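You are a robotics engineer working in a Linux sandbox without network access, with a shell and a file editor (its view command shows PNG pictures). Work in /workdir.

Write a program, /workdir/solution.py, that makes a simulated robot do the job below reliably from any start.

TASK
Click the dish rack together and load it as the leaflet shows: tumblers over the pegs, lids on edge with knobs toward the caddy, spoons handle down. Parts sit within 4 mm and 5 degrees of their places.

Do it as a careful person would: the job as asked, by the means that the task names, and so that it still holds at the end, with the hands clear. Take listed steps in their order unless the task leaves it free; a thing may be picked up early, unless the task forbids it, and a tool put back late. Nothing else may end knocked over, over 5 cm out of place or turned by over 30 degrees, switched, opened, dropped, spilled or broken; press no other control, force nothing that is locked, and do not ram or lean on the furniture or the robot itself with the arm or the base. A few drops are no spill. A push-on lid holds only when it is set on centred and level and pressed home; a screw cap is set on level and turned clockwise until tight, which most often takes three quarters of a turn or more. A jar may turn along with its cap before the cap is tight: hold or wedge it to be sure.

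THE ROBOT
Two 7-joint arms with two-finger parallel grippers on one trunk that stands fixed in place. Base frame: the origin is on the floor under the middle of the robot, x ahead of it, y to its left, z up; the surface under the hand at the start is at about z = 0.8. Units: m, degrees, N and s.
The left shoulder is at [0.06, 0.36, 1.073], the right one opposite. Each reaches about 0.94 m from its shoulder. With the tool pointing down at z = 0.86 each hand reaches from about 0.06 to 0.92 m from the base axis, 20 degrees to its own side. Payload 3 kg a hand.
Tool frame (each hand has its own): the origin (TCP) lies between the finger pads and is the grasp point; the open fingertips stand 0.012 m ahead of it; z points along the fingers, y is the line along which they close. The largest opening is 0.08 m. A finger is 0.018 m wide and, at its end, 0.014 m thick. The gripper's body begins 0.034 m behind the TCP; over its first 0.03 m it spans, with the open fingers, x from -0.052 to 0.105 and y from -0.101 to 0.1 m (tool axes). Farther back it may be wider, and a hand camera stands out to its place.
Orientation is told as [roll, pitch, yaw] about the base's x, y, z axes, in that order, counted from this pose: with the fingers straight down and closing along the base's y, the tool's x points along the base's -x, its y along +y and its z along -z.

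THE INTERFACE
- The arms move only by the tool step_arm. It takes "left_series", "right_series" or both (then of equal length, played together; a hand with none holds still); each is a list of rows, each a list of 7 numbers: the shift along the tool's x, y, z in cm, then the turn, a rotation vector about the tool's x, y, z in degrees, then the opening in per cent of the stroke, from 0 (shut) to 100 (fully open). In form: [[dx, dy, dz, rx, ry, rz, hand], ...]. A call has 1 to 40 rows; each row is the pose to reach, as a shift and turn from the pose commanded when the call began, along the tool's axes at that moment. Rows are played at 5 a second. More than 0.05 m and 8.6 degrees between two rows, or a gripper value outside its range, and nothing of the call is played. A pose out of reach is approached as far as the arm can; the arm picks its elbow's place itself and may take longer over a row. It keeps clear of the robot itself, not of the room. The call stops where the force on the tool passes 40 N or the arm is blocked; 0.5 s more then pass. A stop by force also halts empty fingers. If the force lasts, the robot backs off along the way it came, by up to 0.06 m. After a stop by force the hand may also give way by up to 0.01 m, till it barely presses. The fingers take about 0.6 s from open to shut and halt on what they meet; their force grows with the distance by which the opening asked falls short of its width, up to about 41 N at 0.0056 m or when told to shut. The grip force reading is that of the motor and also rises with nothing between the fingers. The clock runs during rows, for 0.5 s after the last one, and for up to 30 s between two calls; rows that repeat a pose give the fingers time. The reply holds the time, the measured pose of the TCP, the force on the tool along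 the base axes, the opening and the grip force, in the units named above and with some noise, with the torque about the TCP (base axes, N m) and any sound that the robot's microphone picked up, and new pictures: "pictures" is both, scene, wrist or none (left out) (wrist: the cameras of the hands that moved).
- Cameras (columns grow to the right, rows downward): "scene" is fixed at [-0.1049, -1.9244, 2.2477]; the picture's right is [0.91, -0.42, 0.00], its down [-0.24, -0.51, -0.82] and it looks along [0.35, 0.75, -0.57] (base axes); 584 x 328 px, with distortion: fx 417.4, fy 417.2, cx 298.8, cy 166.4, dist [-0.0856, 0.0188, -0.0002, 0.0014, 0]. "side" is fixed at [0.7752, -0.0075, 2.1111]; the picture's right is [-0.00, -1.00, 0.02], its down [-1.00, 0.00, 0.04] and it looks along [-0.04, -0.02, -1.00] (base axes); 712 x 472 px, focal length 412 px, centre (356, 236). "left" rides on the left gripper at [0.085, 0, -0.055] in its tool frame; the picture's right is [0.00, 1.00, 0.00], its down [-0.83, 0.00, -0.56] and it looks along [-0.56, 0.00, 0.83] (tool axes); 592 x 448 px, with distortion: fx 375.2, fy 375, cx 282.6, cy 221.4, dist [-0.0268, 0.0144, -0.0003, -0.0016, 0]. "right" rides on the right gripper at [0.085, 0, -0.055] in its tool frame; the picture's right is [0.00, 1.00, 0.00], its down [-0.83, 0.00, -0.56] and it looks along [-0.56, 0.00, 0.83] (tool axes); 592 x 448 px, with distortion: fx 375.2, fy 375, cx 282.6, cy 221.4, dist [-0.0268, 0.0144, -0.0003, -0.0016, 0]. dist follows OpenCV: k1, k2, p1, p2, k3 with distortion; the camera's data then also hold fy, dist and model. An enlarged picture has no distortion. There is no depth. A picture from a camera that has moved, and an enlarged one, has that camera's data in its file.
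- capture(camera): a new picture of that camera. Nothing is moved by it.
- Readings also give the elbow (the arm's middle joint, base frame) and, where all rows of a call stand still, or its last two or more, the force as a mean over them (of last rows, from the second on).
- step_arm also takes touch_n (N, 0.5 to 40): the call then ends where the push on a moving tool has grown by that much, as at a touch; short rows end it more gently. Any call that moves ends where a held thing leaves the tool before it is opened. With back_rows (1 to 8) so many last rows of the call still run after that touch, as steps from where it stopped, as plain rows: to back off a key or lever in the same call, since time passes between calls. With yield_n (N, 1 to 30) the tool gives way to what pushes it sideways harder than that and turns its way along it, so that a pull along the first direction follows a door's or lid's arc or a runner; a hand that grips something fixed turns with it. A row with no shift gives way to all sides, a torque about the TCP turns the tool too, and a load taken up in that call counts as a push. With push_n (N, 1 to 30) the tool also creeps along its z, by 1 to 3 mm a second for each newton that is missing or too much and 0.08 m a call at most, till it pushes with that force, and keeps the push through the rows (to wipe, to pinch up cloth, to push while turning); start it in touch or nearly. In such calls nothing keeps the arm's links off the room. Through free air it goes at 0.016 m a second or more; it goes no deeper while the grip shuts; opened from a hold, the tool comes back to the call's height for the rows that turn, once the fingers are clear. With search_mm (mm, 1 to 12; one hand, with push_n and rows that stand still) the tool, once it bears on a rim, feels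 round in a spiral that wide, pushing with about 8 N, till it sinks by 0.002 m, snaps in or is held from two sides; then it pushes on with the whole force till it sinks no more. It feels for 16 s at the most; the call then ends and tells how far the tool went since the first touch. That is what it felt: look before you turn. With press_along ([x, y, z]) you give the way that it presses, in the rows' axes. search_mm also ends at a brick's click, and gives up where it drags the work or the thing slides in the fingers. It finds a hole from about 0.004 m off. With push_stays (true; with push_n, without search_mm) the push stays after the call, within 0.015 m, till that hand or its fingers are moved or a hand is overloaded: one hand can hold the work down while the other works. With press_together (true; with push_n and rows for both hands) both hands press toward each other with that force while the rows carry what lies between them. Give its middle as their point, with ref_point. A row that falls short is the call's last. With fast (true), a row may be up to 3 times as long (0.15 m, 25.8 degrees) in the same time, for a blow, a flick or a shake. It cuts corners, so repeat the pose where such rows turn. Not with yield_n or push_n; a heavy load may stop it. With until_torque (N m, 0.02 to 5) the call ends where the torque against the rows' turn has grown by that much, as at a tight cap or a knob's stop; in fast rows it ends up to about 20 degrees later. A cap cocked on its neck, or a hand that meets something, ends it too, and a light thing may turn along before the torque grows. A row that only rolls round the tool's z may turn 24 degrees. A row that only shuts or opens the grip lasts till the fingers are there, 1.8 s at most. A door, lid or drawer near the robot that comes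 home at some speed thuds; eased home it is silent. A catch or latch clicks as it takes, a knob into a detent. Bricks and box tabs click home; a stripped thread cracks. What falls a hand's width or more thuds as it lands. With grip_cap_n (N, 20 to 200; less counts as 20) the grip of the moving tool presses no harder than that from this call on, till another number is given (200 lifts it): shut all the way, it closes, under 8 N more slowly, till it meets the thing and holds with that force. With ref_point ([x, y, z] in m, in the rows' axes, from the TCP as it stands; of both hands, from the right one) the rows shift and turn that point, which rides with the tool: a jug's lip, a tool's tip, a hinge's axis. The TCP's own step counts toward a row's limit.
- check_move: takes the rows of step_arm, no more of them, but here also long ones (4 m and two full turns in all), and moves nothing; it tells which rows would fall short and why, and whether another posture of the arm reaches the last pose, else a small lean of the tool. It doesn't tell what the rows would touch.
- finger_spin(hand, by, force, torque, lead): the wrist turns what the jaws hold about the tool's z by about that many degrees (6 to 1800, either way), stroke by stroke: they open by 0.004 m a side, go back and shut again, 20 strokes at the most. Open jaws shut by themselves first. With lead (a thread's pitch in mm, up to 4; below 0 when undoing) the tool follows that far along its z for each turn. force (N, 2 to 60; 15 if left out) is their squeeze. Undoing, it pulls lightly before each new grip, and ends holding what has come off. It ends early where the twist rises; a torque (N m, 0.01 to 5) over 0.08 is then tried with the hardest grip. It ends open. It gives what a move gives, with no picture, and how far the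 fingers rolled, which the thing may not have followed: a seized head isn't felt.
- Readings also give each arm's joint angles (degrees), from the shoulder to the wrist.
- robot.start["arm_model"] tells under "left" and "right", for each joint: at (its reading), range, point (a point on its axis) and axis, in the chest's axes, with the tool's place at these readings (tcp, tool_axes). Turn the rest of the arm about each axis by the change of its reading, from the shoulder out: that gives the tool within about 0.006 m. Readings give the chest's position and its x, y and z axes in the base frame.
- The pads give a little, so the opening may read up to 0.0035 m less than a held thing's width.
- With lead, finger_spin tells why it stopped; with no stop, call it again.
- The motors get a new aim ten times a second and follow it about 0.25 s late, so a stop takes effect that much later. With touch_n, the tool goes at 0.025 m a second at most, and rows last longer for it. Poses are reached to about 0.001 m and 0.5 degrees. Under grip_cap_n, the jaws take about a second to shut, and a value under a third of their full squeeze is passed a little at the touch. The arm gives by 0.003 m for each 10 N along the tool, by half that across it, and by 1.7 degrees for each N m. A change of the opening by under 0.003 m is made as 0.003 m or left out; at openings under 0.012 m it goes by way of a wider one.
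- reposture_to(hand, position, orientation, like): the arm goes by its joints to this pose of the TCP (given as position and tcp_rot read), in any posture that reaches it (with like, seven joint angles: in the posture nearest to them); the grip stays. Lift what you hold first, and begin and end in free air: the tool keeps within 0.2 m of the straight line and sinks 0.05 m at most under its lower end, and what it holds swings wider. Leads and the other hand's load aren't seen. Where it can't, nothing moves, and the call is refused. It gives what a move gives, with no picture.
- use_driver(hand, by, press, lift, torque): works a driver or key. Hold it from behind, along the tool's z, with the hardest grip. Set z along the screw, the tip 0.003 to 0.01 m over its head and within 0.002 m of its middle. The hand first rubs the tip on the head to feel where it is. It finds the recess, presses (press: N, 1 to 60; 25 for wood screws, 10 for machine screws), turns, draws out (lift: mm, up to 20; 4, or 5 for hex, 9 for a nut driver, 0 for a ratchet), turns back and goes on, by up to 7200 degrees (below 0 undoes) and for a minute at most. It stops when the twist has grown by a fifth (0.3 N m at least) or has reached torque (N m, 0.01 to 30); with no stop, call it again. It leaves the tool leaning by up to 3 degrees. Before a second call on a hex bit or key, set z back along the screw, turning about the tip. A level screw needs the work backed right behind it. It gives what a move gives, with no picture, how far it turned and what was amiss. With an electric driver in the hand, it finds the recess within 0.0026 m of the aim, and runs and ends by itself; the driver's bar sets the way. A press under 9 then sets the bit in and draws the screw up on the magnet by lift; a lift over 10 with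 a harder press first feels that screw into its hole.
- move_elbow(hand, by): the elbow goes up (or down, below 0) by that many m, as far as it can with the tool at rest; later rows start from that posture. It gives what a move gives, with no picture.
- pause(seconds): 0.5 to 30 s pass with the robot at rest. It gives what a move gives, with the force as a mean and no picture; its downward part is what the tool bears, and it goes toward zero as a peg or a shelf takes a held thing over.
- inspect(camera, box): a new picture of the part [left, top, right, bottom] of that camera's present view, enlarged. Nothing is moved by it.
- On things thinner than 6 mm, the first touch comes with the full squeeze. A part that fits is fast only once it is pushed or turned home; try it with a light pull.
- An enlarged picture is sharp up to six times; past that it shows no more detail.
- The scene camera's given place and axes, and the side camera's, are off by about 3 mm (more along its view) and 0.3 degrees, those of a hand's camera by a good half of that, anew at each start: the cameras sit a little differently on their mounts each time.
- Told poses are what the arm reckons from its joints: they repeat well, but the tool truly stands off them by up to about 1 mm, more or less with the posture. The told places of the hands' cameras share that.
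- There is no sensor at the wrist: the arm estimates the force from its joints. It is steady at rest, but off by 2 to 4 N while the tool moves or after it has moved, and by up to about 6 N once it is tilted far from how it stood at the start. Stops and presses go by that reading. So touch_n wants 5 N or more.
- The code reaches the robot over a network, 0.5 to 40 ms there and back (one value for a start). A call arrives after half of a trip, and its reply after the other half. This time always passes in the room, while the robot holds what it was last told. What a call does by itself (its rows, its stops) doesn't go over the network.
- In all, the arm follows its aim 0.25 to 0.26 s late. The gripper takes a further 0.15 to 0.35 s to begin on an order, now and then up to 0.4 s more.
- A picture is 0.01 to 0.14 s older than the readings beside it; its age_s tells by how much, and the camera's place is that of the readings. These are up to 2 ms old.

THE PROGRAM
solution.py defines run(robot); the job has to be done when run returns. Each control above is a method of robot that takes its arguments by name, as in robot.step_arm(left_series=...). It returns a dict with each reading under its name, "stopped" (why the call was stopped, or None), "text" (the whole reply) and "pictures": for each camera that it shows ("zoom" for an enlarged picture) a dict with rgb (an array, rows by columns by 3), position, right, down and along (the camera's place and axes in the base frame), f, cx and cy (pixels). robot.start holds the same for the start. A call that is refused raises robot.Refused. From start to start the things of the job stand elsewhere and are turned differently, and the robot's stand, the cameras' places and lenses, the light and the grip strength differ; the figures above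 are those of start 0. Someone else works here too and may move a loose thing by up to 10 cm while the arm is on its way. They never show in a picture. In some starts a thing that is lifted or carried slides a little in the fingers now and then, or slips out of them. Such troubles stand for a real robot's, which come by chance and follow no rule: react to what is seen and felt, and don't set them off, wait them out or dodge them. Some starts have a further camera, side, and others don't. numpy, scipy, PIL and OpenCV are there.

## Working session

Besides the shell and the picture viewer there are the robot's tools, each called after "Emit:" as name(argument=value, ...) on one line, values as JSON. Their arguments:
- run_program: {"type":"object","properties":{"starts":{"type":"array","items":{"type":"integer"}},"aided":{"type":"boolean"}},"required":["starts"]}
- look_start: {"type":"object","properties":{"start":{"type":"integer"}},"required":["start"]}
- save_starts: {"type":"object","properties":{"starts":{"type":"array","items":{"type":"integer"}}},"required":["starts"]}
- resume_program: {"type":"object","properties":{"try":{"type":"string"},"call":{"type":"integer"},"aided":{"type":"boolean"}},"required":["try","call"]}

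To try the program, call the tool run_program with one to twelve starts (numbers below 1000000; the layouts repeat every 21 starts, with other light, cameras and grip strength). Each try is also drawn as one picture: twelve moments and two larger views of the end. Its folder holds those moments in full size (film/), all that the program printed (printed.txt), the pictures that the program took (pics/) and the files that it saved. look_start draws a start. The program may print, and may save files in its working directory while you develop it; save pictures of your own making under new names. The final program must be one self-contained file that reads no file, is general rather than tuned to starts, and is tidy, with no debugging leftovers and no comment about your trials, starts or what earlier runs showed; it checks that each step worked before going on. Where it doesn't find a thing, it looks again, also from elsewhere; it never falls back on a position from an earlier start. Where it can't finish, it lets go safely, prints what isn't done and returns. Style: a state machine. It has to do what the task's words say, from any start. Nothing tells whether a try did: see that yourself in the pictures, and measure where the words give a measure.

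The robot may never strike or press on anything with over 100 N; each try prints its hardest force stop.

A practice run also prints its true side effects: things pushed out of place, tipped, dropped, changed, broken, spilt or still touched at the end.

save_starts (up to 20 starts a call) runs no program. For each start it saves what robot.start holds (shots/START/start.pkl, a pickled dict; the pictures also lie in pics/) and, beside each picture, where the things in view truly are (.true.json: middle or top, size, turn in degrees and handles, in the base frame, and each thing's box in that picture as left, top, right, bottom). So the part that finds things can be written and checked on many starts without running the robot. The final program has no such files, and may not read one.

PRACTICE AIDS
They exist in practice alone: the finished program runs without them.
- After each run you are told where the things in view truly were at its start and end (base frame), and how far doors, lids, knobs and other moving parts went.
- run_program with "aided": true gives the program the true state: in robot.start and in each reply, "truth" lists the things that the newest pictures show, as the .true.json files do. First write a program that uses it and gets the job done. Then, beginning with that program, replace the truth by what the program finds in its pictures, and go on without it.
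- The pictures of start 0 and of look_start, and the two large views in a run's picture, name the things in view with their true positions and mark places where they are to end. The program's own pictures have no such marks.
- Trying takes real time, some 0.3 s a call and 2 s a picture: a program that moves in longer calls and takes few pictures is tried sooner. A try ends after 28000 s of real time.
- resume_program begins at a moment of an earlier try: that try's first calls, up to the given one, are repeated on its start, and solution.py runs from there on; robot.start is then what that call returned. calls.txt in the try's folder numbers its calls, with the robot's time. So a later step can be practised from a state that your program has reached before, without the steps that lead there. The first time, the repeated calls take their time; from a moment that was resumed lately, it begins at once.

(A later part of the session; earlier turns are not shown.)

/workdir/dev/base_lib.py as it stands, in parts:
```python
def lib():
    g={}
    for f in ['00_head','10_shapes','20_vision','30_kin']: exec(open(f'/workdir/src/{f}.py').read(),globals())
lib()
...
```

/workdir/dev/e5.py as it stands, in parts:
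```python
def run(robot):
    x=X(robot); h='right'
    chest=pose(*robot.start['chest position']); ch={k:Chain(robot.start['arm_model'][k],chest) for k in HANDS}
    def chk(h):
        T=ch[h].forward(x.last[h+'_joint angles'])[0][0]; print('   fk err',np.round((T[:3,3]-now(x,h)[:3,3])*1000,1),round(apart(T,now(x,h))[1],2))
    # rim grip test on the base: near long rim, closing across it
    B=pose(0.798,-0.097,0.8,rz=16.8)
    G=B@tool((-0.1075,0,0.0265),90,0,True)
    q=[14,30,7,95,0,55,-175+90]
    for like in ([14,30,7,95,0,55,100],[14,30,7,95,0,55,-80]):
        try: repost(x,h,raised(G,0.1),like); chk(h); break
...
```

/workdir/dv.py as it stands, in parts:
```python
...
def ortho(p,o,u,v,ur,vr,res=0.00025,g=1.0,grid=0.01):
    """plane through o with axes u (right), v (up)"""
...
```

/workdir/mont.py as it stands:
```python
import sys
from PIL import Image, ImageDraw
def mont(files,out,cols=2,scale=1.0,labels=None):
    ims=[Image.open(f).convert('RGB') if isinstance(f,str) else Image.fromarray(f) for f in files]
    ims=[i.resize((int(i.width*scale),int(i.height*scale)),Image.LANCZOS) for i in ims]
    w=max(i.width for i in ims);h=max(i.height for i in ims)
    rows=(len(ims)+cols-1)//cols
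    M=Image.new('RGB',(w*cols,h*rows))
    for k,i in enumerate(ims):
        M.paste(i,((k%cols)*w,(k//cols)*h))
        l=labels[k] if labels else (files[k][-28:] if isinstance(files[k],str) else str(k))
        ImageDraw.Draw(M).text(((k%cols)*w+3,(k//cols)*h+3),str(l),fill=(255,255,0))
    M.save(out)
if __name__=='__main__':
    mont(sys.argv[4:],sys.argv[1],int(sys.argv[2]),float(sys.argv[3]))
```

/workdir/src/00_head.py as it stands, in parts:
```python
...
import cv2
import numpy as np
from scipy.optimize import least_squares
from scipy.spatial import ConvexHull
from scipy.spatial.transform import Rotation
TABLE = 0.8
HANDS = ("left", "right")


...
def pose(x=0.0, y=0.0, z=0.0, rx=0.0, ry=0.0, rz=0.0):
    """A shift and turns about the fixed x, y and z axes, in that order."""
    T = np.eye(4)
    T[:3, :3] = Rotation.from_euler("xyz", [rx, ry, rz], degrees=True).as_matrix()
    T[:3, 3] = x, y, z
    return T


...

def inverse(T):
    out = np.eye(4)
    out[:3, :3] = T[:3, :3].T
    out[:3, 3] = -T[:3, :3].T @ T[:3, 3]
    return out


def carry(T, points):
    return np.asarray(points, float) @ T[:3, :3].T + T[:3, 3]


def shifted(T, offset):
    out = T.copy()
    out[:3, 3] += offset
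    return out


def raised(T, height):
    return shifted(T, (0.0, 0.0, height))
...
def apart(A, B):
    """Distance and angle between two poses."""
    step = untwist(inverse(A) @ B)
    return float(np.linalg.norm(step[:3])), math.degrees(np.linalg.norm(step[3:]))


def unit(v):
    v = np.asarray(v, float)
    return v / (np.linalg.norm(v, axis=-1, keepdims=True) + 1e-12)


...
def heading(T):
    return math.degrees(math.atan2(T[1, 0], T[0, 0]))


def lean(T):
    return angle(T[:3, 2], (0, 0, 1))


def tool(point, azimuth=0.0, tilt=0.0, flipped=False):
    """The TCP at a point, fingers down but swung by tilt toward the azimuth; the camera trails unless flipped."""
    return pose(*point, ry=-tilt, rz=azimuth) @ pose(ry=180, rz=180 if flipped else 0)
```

View /workdir/v/a.png

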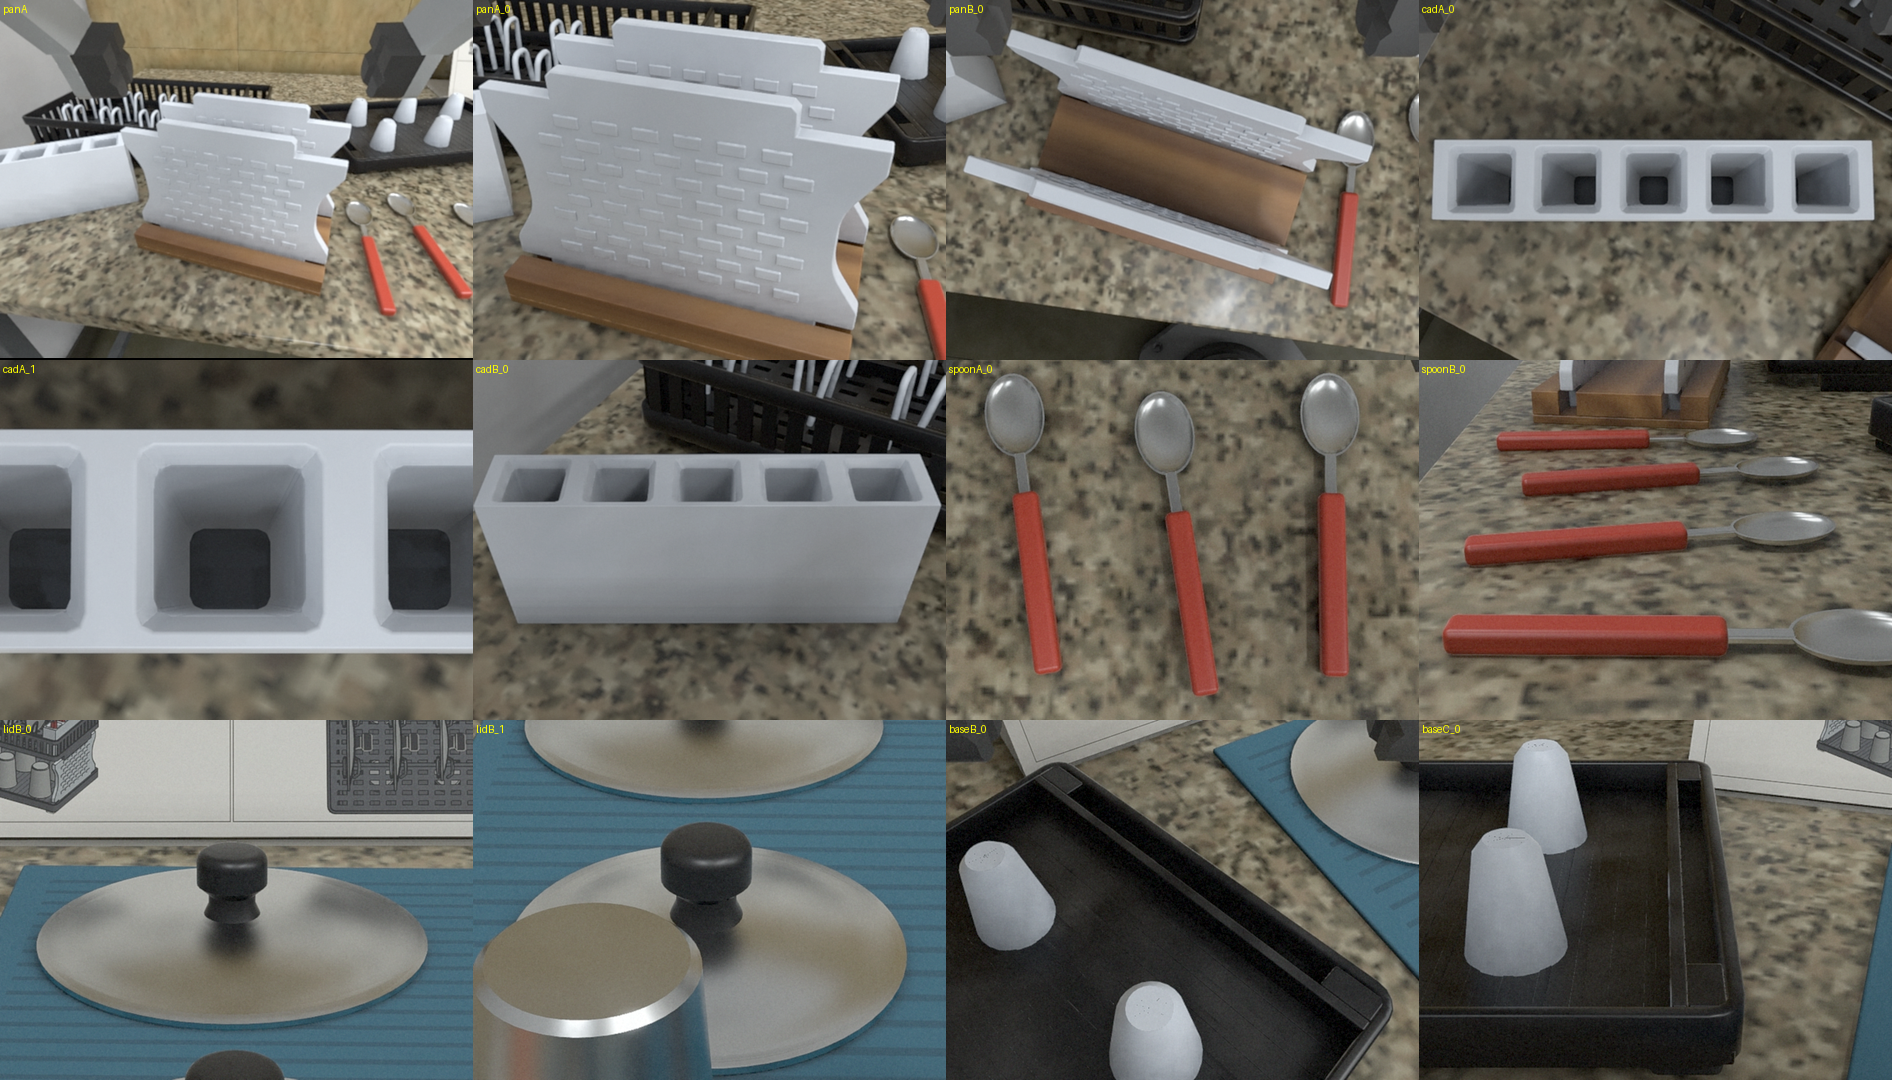

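```bash
cd /workdir && python3 -c "
from dv import *
import json
D=pickle.load(open('E3.pkl','rb'))
n=np.array([0.98498,-0.17267,0]); u=np.array([-0.17267,-0.98498,0])
a=ortho(D['panA_0'],(0.46956,0.19458,0.8),u,(0,0,1),(-0.11,0.11),(0,0.16),res=0.00025,g=0.9)
d=pickle.load(open('shots/6/start.pkl','rb'))['pictures']['side']
b=ortho(d,(0,0,0.8),(0,-1,0),(1,0,0),(-0.85,1.0),(0.25,1.4),res=0.0018,g=0.7,grid=0.1)
d=pickle.load(open('shots/0/start.pkl','rb'))['pictures']['side']
c=ortho(d,(0,0,0.0),(0,-1,0),(1,0,0),(-0.95,0.9),(-0.5,0.65),res=0.0018,g=0.5,grid=0.1)
d=pickle.load(open('shots/6/start.pkl','rb'))['pictures']['side']
e=ortho(d,(0,0,0.0),(0,-1,0),(1,0,0),(-0.95,0.9),(-0.5,0.65),res=0.0018,g=0.5,grid=0.1)
mont([a,b,c,e],'v/a.png',2,0.95)
"
```

```text
(no output)
```

View /workdir/v/a.png

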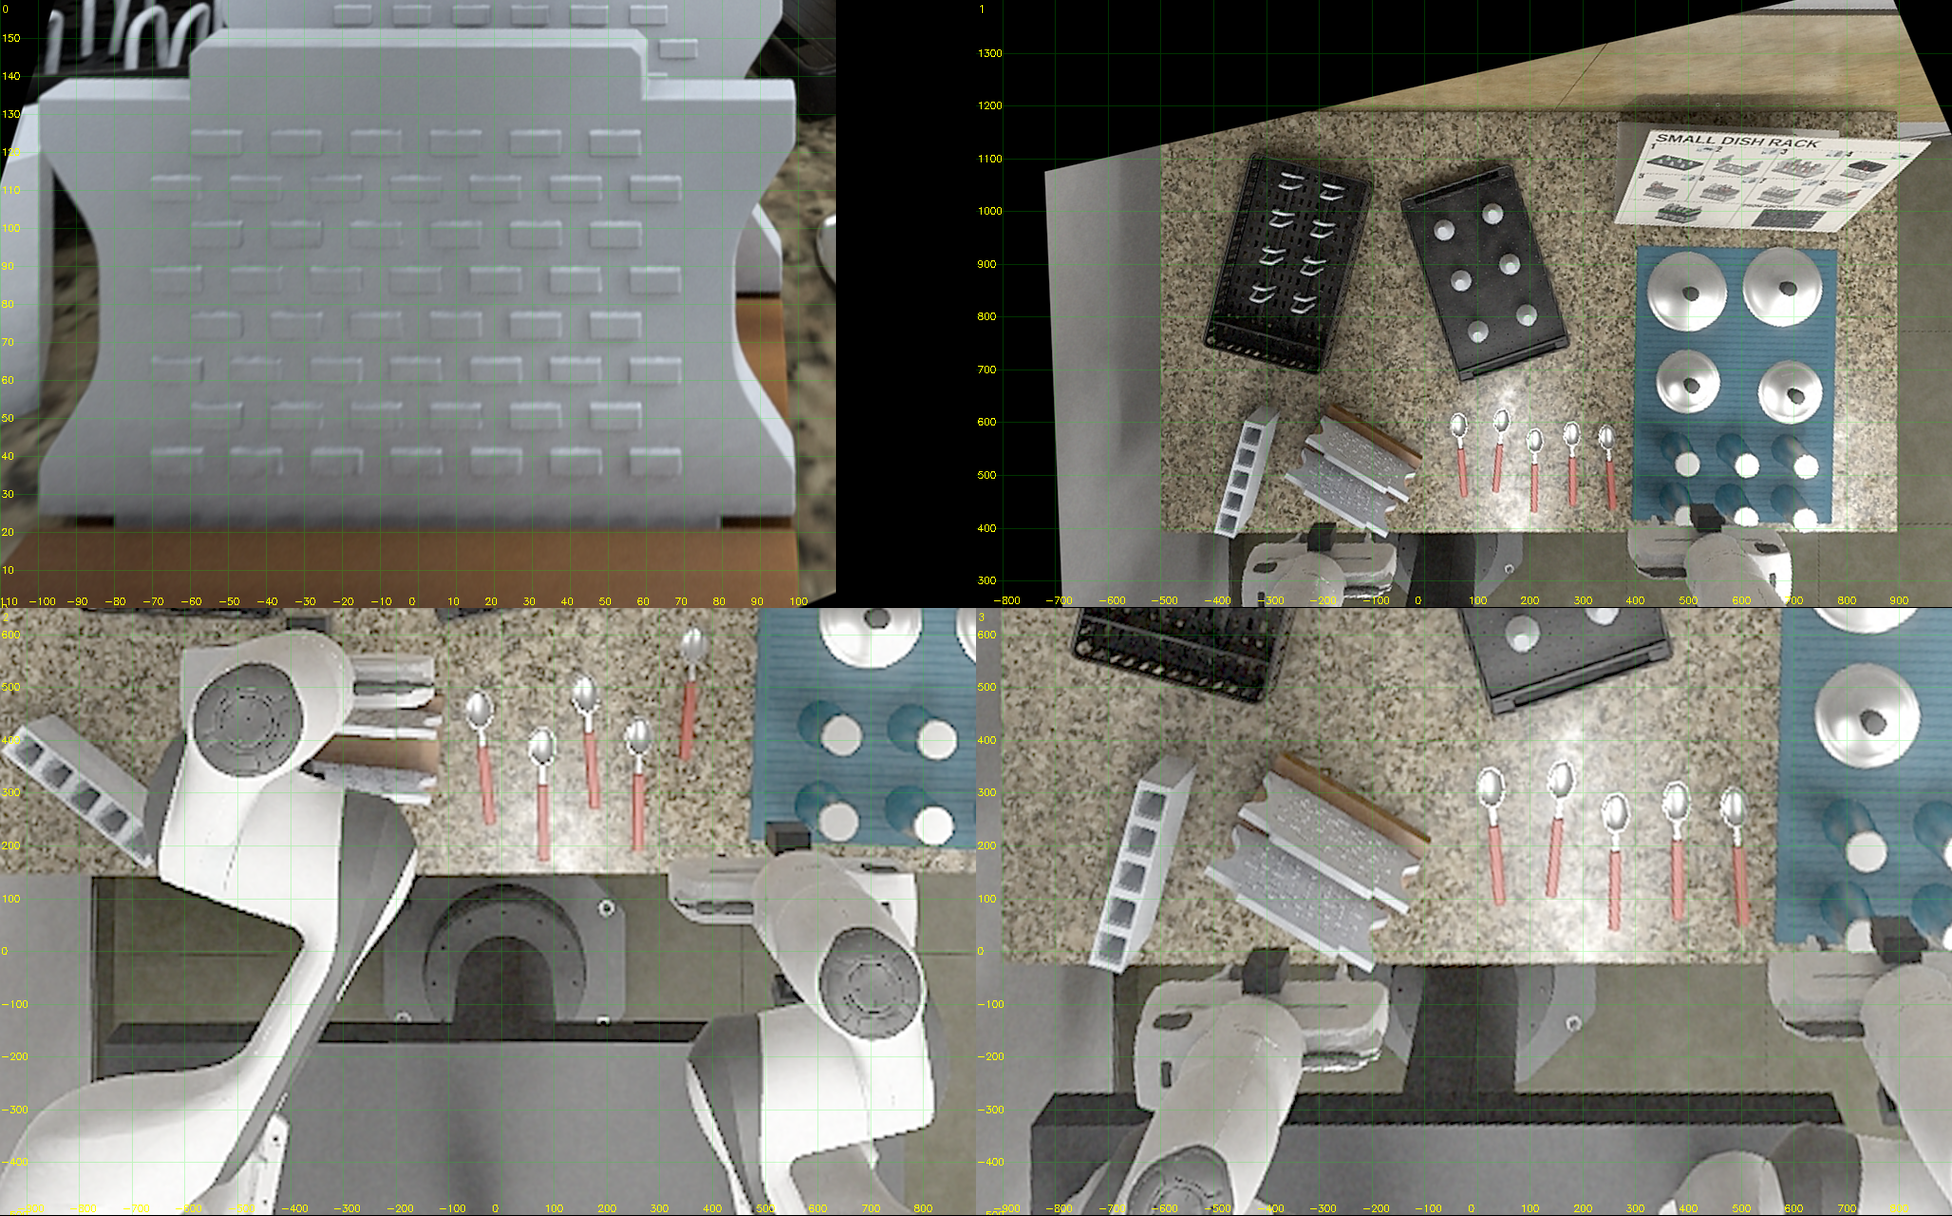

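```bash
cd /workdir && python3 - <<'E'
import json
for t in json.load(open('shots/1/pics/000_side.true.json'))['things']:
    if t['name'] in ('small washed lid','red-handled spoon','rack basket'): print(t)
E
python3 - <<'E'
import re
s=open('/workdir/src/00_head.py').read()
s=s.replace('''def inverse(T):
    out = np.eye(4)
    out[:3, :3] = T[:3, :3].T
    out[:3, 3] = -T[:3, :3].T @ T[:3, 3]
    return out


def carry(T, points):
    return np.asarray(points, float) @ T[:3, :3].T + T[:3, 3]


def shifted(T, offset):
    out = T.copy()
    out[:3, 3] += offset
    return out
''','''def carry(T, points):
    """Points moved by a pose, or by each of a stack of poses."""
    shift = T[:3, 3] if T.ndim == 2 else T[..., None, :3, 3]
    return np.asarray(points, float) @ T[..., :3, :3].swapaxes(-1, -2) + shift


def shifted(T, offset):
    out = T.copy()
    out[..., :3, 3] += offset
    return out
''')
s=s.replace("import numpy as np\n","import numpy as np\nfrom numpy.linalg import inv, norm\n").replace("from scipy.spatial import ConvexHull","from scipy.sparse.csgraph import dijkstra\nfrom scipy.spatial import ConvexHull")
s=s.replace('inverse(','inv(').replace('np.linalg.norm','norm')
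s=s.replace('''def lean(T):''','''def roll_pitch_yaw(T):
    """A tool pose's orientation as the robot counts it."""
    R = T @ pose(ry=180)
    yaw = heading(R)
    R = pose(rz=-yaw) @ R
    return [math.degrees(math.atan2(-R[1, 2], R[1, 1])), math.degrees(math.atan2(-R[2, 0], R[0, 0])), yaw]


def lean(T):''')
s=s.replace('''HANDS = ("left", "right")
''','''LEFT_WALL, BACK_WALL = 0.64, 1.17


class Trouble(Exception):
    """A step can't go on as planned."""
''')
open('/workdir/src/00_head.py','w').write(s)
for f in ('20_vision',):
    s=open(f'/workdir/src/{f}.py').read().replace('inverse(','inv(').replace('np.linalg.norm','norm'); open(f'/workdir/src/{f}.py','w').write(s)
E
cat >> src/10_shapes.py <<'E'


class Solid:
    """A body to keep clear of; skin holds points all over its surface."""

    def __init__(self, pieces, grain=0.012):
        self.pieces = pieces
        hulls = [ConvexHull(piece) for piece in pieces]
        planes = [np.unique(hull.equations.round(4), axis=0) for hull in hulls]
        self.starts = np.cumsum([0] + [len(p) for p in planes[:-1]])
        self.planes = np.vstack(planes).T.astype(np.float32)
        self.corners = np.vstack(pieces)
        self.low, self.high = self.corners.min(0), self.corners.max(0)
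        self.middle = (self.low + self.high) / 2
        shares = np.array([(a, b, 24 - a - b) for a in range(25) for b in range(25 - a)]) / 24
        skin = np.vstack([(shares @ hull.points[hull.simplices]).reshape(-1, 3) for hull in hulls])
        skin = skin[np.argsort(-norm(skin - self.middle, axis=1))]
        self.skin = skin[np.unique(np.floor(skin / grain), axis=0, return_index=True)[1]]

    def distance(self, points, within):
        """A lower bound of the points' distances, tight where it is less than within."""
        out = np.maximum(self.low - points, points - self.high).max(-1)
        near = out < within
        sides = points[near].astype(np.float32) @ self.planes[:3] + self.planes[3]
        out[near] = np.maximum.reduceat(sides, self.starts, axis=1).min(1)
        return out
E
cat > src/30_kin.py <<'E'


# ---------------------------------------------------------------- arm model

def balls(radius, xs, ys, zs):
    return np.array([(x, y, z, radius) for x in xs for y in ys for z in zs], float) / 1000


FINGER = np.vstack([balls(5, (-4, 4), (5, 9), (7, -1, -9)), balls(10, (0,), (12,), (-18,)),
                    balls(12, (0,), (14,), (-28,))])
PALM = np.vstack([balls(21, (0,), range(-80, 81, 20), (-55, -84)), balls(8, (-12, 12), range(-92, 93, 23), (-42,)),
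                  balls(13, (-40,), (-6, 6), (-55, -68)), balls(21, (93,), (0,), (-64,)),
                  balls(15, (70,), (0,), (-78,)), balls(15, (46,), (0,), (-88,)),
                  balls(46, (0,), (0,), (-130, -165, -210, -250)), balls(28, (0,), (62,), (-130,))])
HAND = np.vstack([FINGER, FINGER * (1, -1, 1, 1), PALM])
SPREAD = np.outer(np.repeat([0.5, -0.5, 0], [len(FINGER), len(FINGER), len(PALM)]), (0, 1, 0))


def hand_balls(T, opening):
    """Centres and radii of balls that fill the gripper, its camera and the wrist."""
    return carry(T, HAND[:, :3] + SPREAD * np.asarray(opening)[..., None, None]), HAND[:, 3]


class Chain:
    """Kinematics of one arm, for many postures at once."""

    def __init__(self, model, chest):
        self.at = np.array(model["at"], float)
        self.low, self.high = np.array(model["range"], float).T
        self.points = carry(chest, model["point"])
        self.axes = unit(np.array(model["axis"]) @ chest[:3, :3].T)
        self.tcp = np.eye(4)
        self.tcp[:3, :3] = Rotation.from_matrix(np.array(model["tool_axes"]).T).as_matrix()
        self.tcp[:3, 3] = model["tcp"]
        self.tcp = chest @ self.tcp
        self.cross = np.array([np.cross(np.eye(3), axis) for axis in self.axes])
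        self.shoulder = self.points[0]

    def forward(self, q):
        """Tool poses, and the point and axis of every joint."""
        turn = np.radians(np.atleast_2d(q) - self.at)
        R, p = np.tile(np.eye(3), (len(turn), 1, 1)), np.zeros((len(turn), 3))
        points, axes = np.empty((len(turn), 7, 3)), np.empty((len(turn), 7, 3))
        for j, K in enumerate(self.cross):
            points[:, j], axes[:, j] = R @ self.points[j] + p, R @ self.axes[j]
            a = turn[:, j, None, None]
            R = R @ (np.eye(3) + np.sin(a) * K + (1 - np.cos(a)) * (K @ K))
            p = points[:, j] - R @ self.points[j]
        T = np.tile(np.eye(4), (len(turn), 1, 1))
        T[:, :3, :3], T[:, :3, 3] = R @ self.tcp[:3, :3], R @ self.tcp[:3, 3] + p
        return T, points, axes

    def link_balls(self, q):
        _, p, a = self.forward(q)
        centres = [p[:, 1] + share * (p[:, 2] - p[:, 1]) for share in (0.3, 0.65, 1.0)]
        for side in (-0.055, 0.055):
            centres += [p[:, 3] + side * a[:, 3]] + [p[:, 4] + side * a[:, 5] - back * a[:, 4] for back in (0, 0.07)]
        centres += [p[:, 4] - back * a[:, 4] for back in (0, 0.14, 0.21, 0.28, 0.35)]
        return np.stack(centres, 1), np.full(len(centres), 0.072)

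    def linearise(self, targets, q):
        T, points, axes = self.forward(q)
        turn = Rotation.from_matrix(targets[:, :3, :3] @ T[:, :3, :3].swapaxes(1, 2)).as_rotvec()
        error = np.c_[targets[:, :3, 3] - T[:, :3, 3], 0.25 * turn]
        return error, np.concatenate([np.cross(axes, T[:, None, :3, 3] - points), 0.25 * axes], 2)

    def awkward(self, q):
        """The cost of nearing joint limits or a dropped elbow, and its slope."""
        over, under = np.exp((q - self.high) / 14), np.exp((self.low - q) / 14)
        weight = np.array([0, 0, 0.6, 0, 0.15, 0, 0]) / 90 ** 2
        return (3 * (over + under) + weight * q * q).sum(1), 3 * (over - under) / 14 + 2 * weight * q

    def solve(self, targets, q, steps=5, relax=0):
        """Postures for the tool poses, going on from q, and their costs (infinite where they fail)."""
        for step in range(steps + relax):
            error, J = self.linearise(targets, q)
            error *= 0.1 / np.maximum(norm(error, axis=1, keepdims=True), 0.1)
            drift = np.clip(-15 * self.awkward(q)[1], -0.15, 0.15) * (step < relax)
            error -= (drift[:, None] @ J)[:, 0]
            damping = (3e-3 if step < relax / 2 else 2e-5) * np.eye(6)
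            move = (J @ np.linalg.solve(J.swapaxes(1, 2) @ J + damping, error[..., None]))[..., 0] + drift
            q = np.clip(q + np.degrees(np.clip(move, -0.5, 0.5)), self.low + 4, self.high - 4)
        error, J = self.linearise(targets, q)
        agility = np.sqrt(np.abs(np.linalg.eigvalsh(J.swapaxes(1, 2) @ J)[:, 0]))
        cost = self.awkward(q)[0] + (0.03 / (agility + 1e-6)) ** 2
        return q, np.where((norm(error, axis=1) < 5e-4) & (agility > 0.02), cost, np.inf)

    def postures(self, targets):
        """Several solutions for each tool pose, as arrays over poses and seeds."""
        seeds = np.array([(0, 20, elbow, 100, -elbow, 70, roll) for elbow in (-35, 35) for roll in (-150, -45, 60)],
                         float)
        q = np.tile(seeds, (len(targets), 1, 1))
        wrist = targets[:, :3, 3] - 0.2 * targets[:, :3, 2] - self.shoulder
        q[..., 0] = np.degrees(np.arctan2(wrist[:, 1:2], wrist[:, :1])) - 0.8 * seeds[:, 2]
        q, cost = self.solve(np.repeat(targets, len(seeds), 0), q.reshape(-1, 7), relax=24)
        return q.reshape(len(targets), -1, 7), cost.reshape(len(targets), -1)
E
cat > dev/t1.py <<'E'
import pickle,time
for f in ['00_head','10_shapes','30_kin']: exec(open(f'/workdir/src/{f}.py').read())
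d=pickle.load(open('shots/3/start.pkl','rb'))
c=Chain(d['arm_model']['right'],pose(*d['chest position']))
Ts=np.array([tool((0.75,0,1.04),90,55,True),tool((0.75,-0.27,1.06),90,90,False),tool((0.86,-0.65,0.835),-20,30,False),tool((0.80,-0.02,0.88),90,25,True),tool((0.80,-0.02,0.88),90,25,False),tool((0.53,0.1,0.805),0,0,False),tool((0.86,-0.36,0.83),0,0,False)])
t=time.time(); q,cost=c.postures(Ts); print(time.time()-t)
np.set_printoptions(precision=2,suppress=True,linewidth=150)
for a,b in zip(q,cost): print(b,a[b.argmin()].round())
t=time.time(); q,cost=c.postures(np.repeat(Ts,30,0)); print(time.time()-t)
E
python3 dev/t1.py
```

```text
{'name': 'rack basket', 'centre': [0.831, 0.325, 0.837], 'size': [0.22, 0.36, 0.075], 'yaw': -174.0, 'tilt': 0, 'foot_top_z': [0.8, 0.875], 'box': [401, 330, 573, 461]}
{'name': 'small washed lid', 'centre': [0.692, -0.324, 0.822], 'size': [0.12, 0.12, 0.038], 'yaw': 110.0, 'tilt': 3, 'foot_top_z': [0.799, 0.845], 'box': [229, 229, 276, 276]}
{'name': 'small washed lid', 'centre': [0.687, -0.606, 0.823], 'size': [0.12, 0.12, 0.038], 'yaw': -91.0, 'tilt': 0, 'foot_top_z': [0.804, 0.842], 'box': [128, 193, 175, 239]}
{'name': 'red-handled spoon', 'centre': [0.518, 0.041, 0.805], 'size': [0.031, 0.01, 0.158], 'yaw': 89.0, 'tilt': 90, 'foot_top_z': [0.8, 0.81], 'box': [396, 206, 422, 263]}
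{'name': 'red-handled spoon', 'centre': [0.54, -0.039, 0.805], 'size': [0.031, 0.01, 0.158], 'yaw': 82.0, 'tilt': 90, 'foot_top_z': [0.8, 0.81], 'box': [360, 205, 393, 260]}
{'name': 'red-handled spoon', 'centre': [0.5, -0.111, 0.805], 'size': [0.031, 0.01, 0.158], 'yaw': 95.0, 'tilt': 90, 'foot_top_z': [0.8, 0.81], 'box': [344, 180, 365, 238]}
0.015106678009033203
[ inf 0.38 0.38  inf 0.38 0.38] [20. 37. -2. 79. 64. 61. 76.]
[0.28 0.28 0.28 0.29 0.29 0.49] [ -17.   40.    8.   85.   80.   95. -125.]
[0.5  0.48 0.47 0.47 0.47 0.48] [-18.  63.  -3.  65.   5.  22.  -2.]
[ inf 1.11 1.12  inf 1.15 1.16] [25. 61. -8. 55. 35. 60. 94.]
[0.58 0.58 0.58 0.58 0.58 0.59] [ 18.  60.   5.  56.  23.  57. -82.]
[0.19 0.18 0.17  inf 0.17 0.17] [ 43.  40.   2. 102.  -2.  38.  45.]
[1.65 1.65 1.65 1.65 1.65 1.65] [-0. 70.  0. 42. -0. 68.  0.]
0.15302228927612305
```

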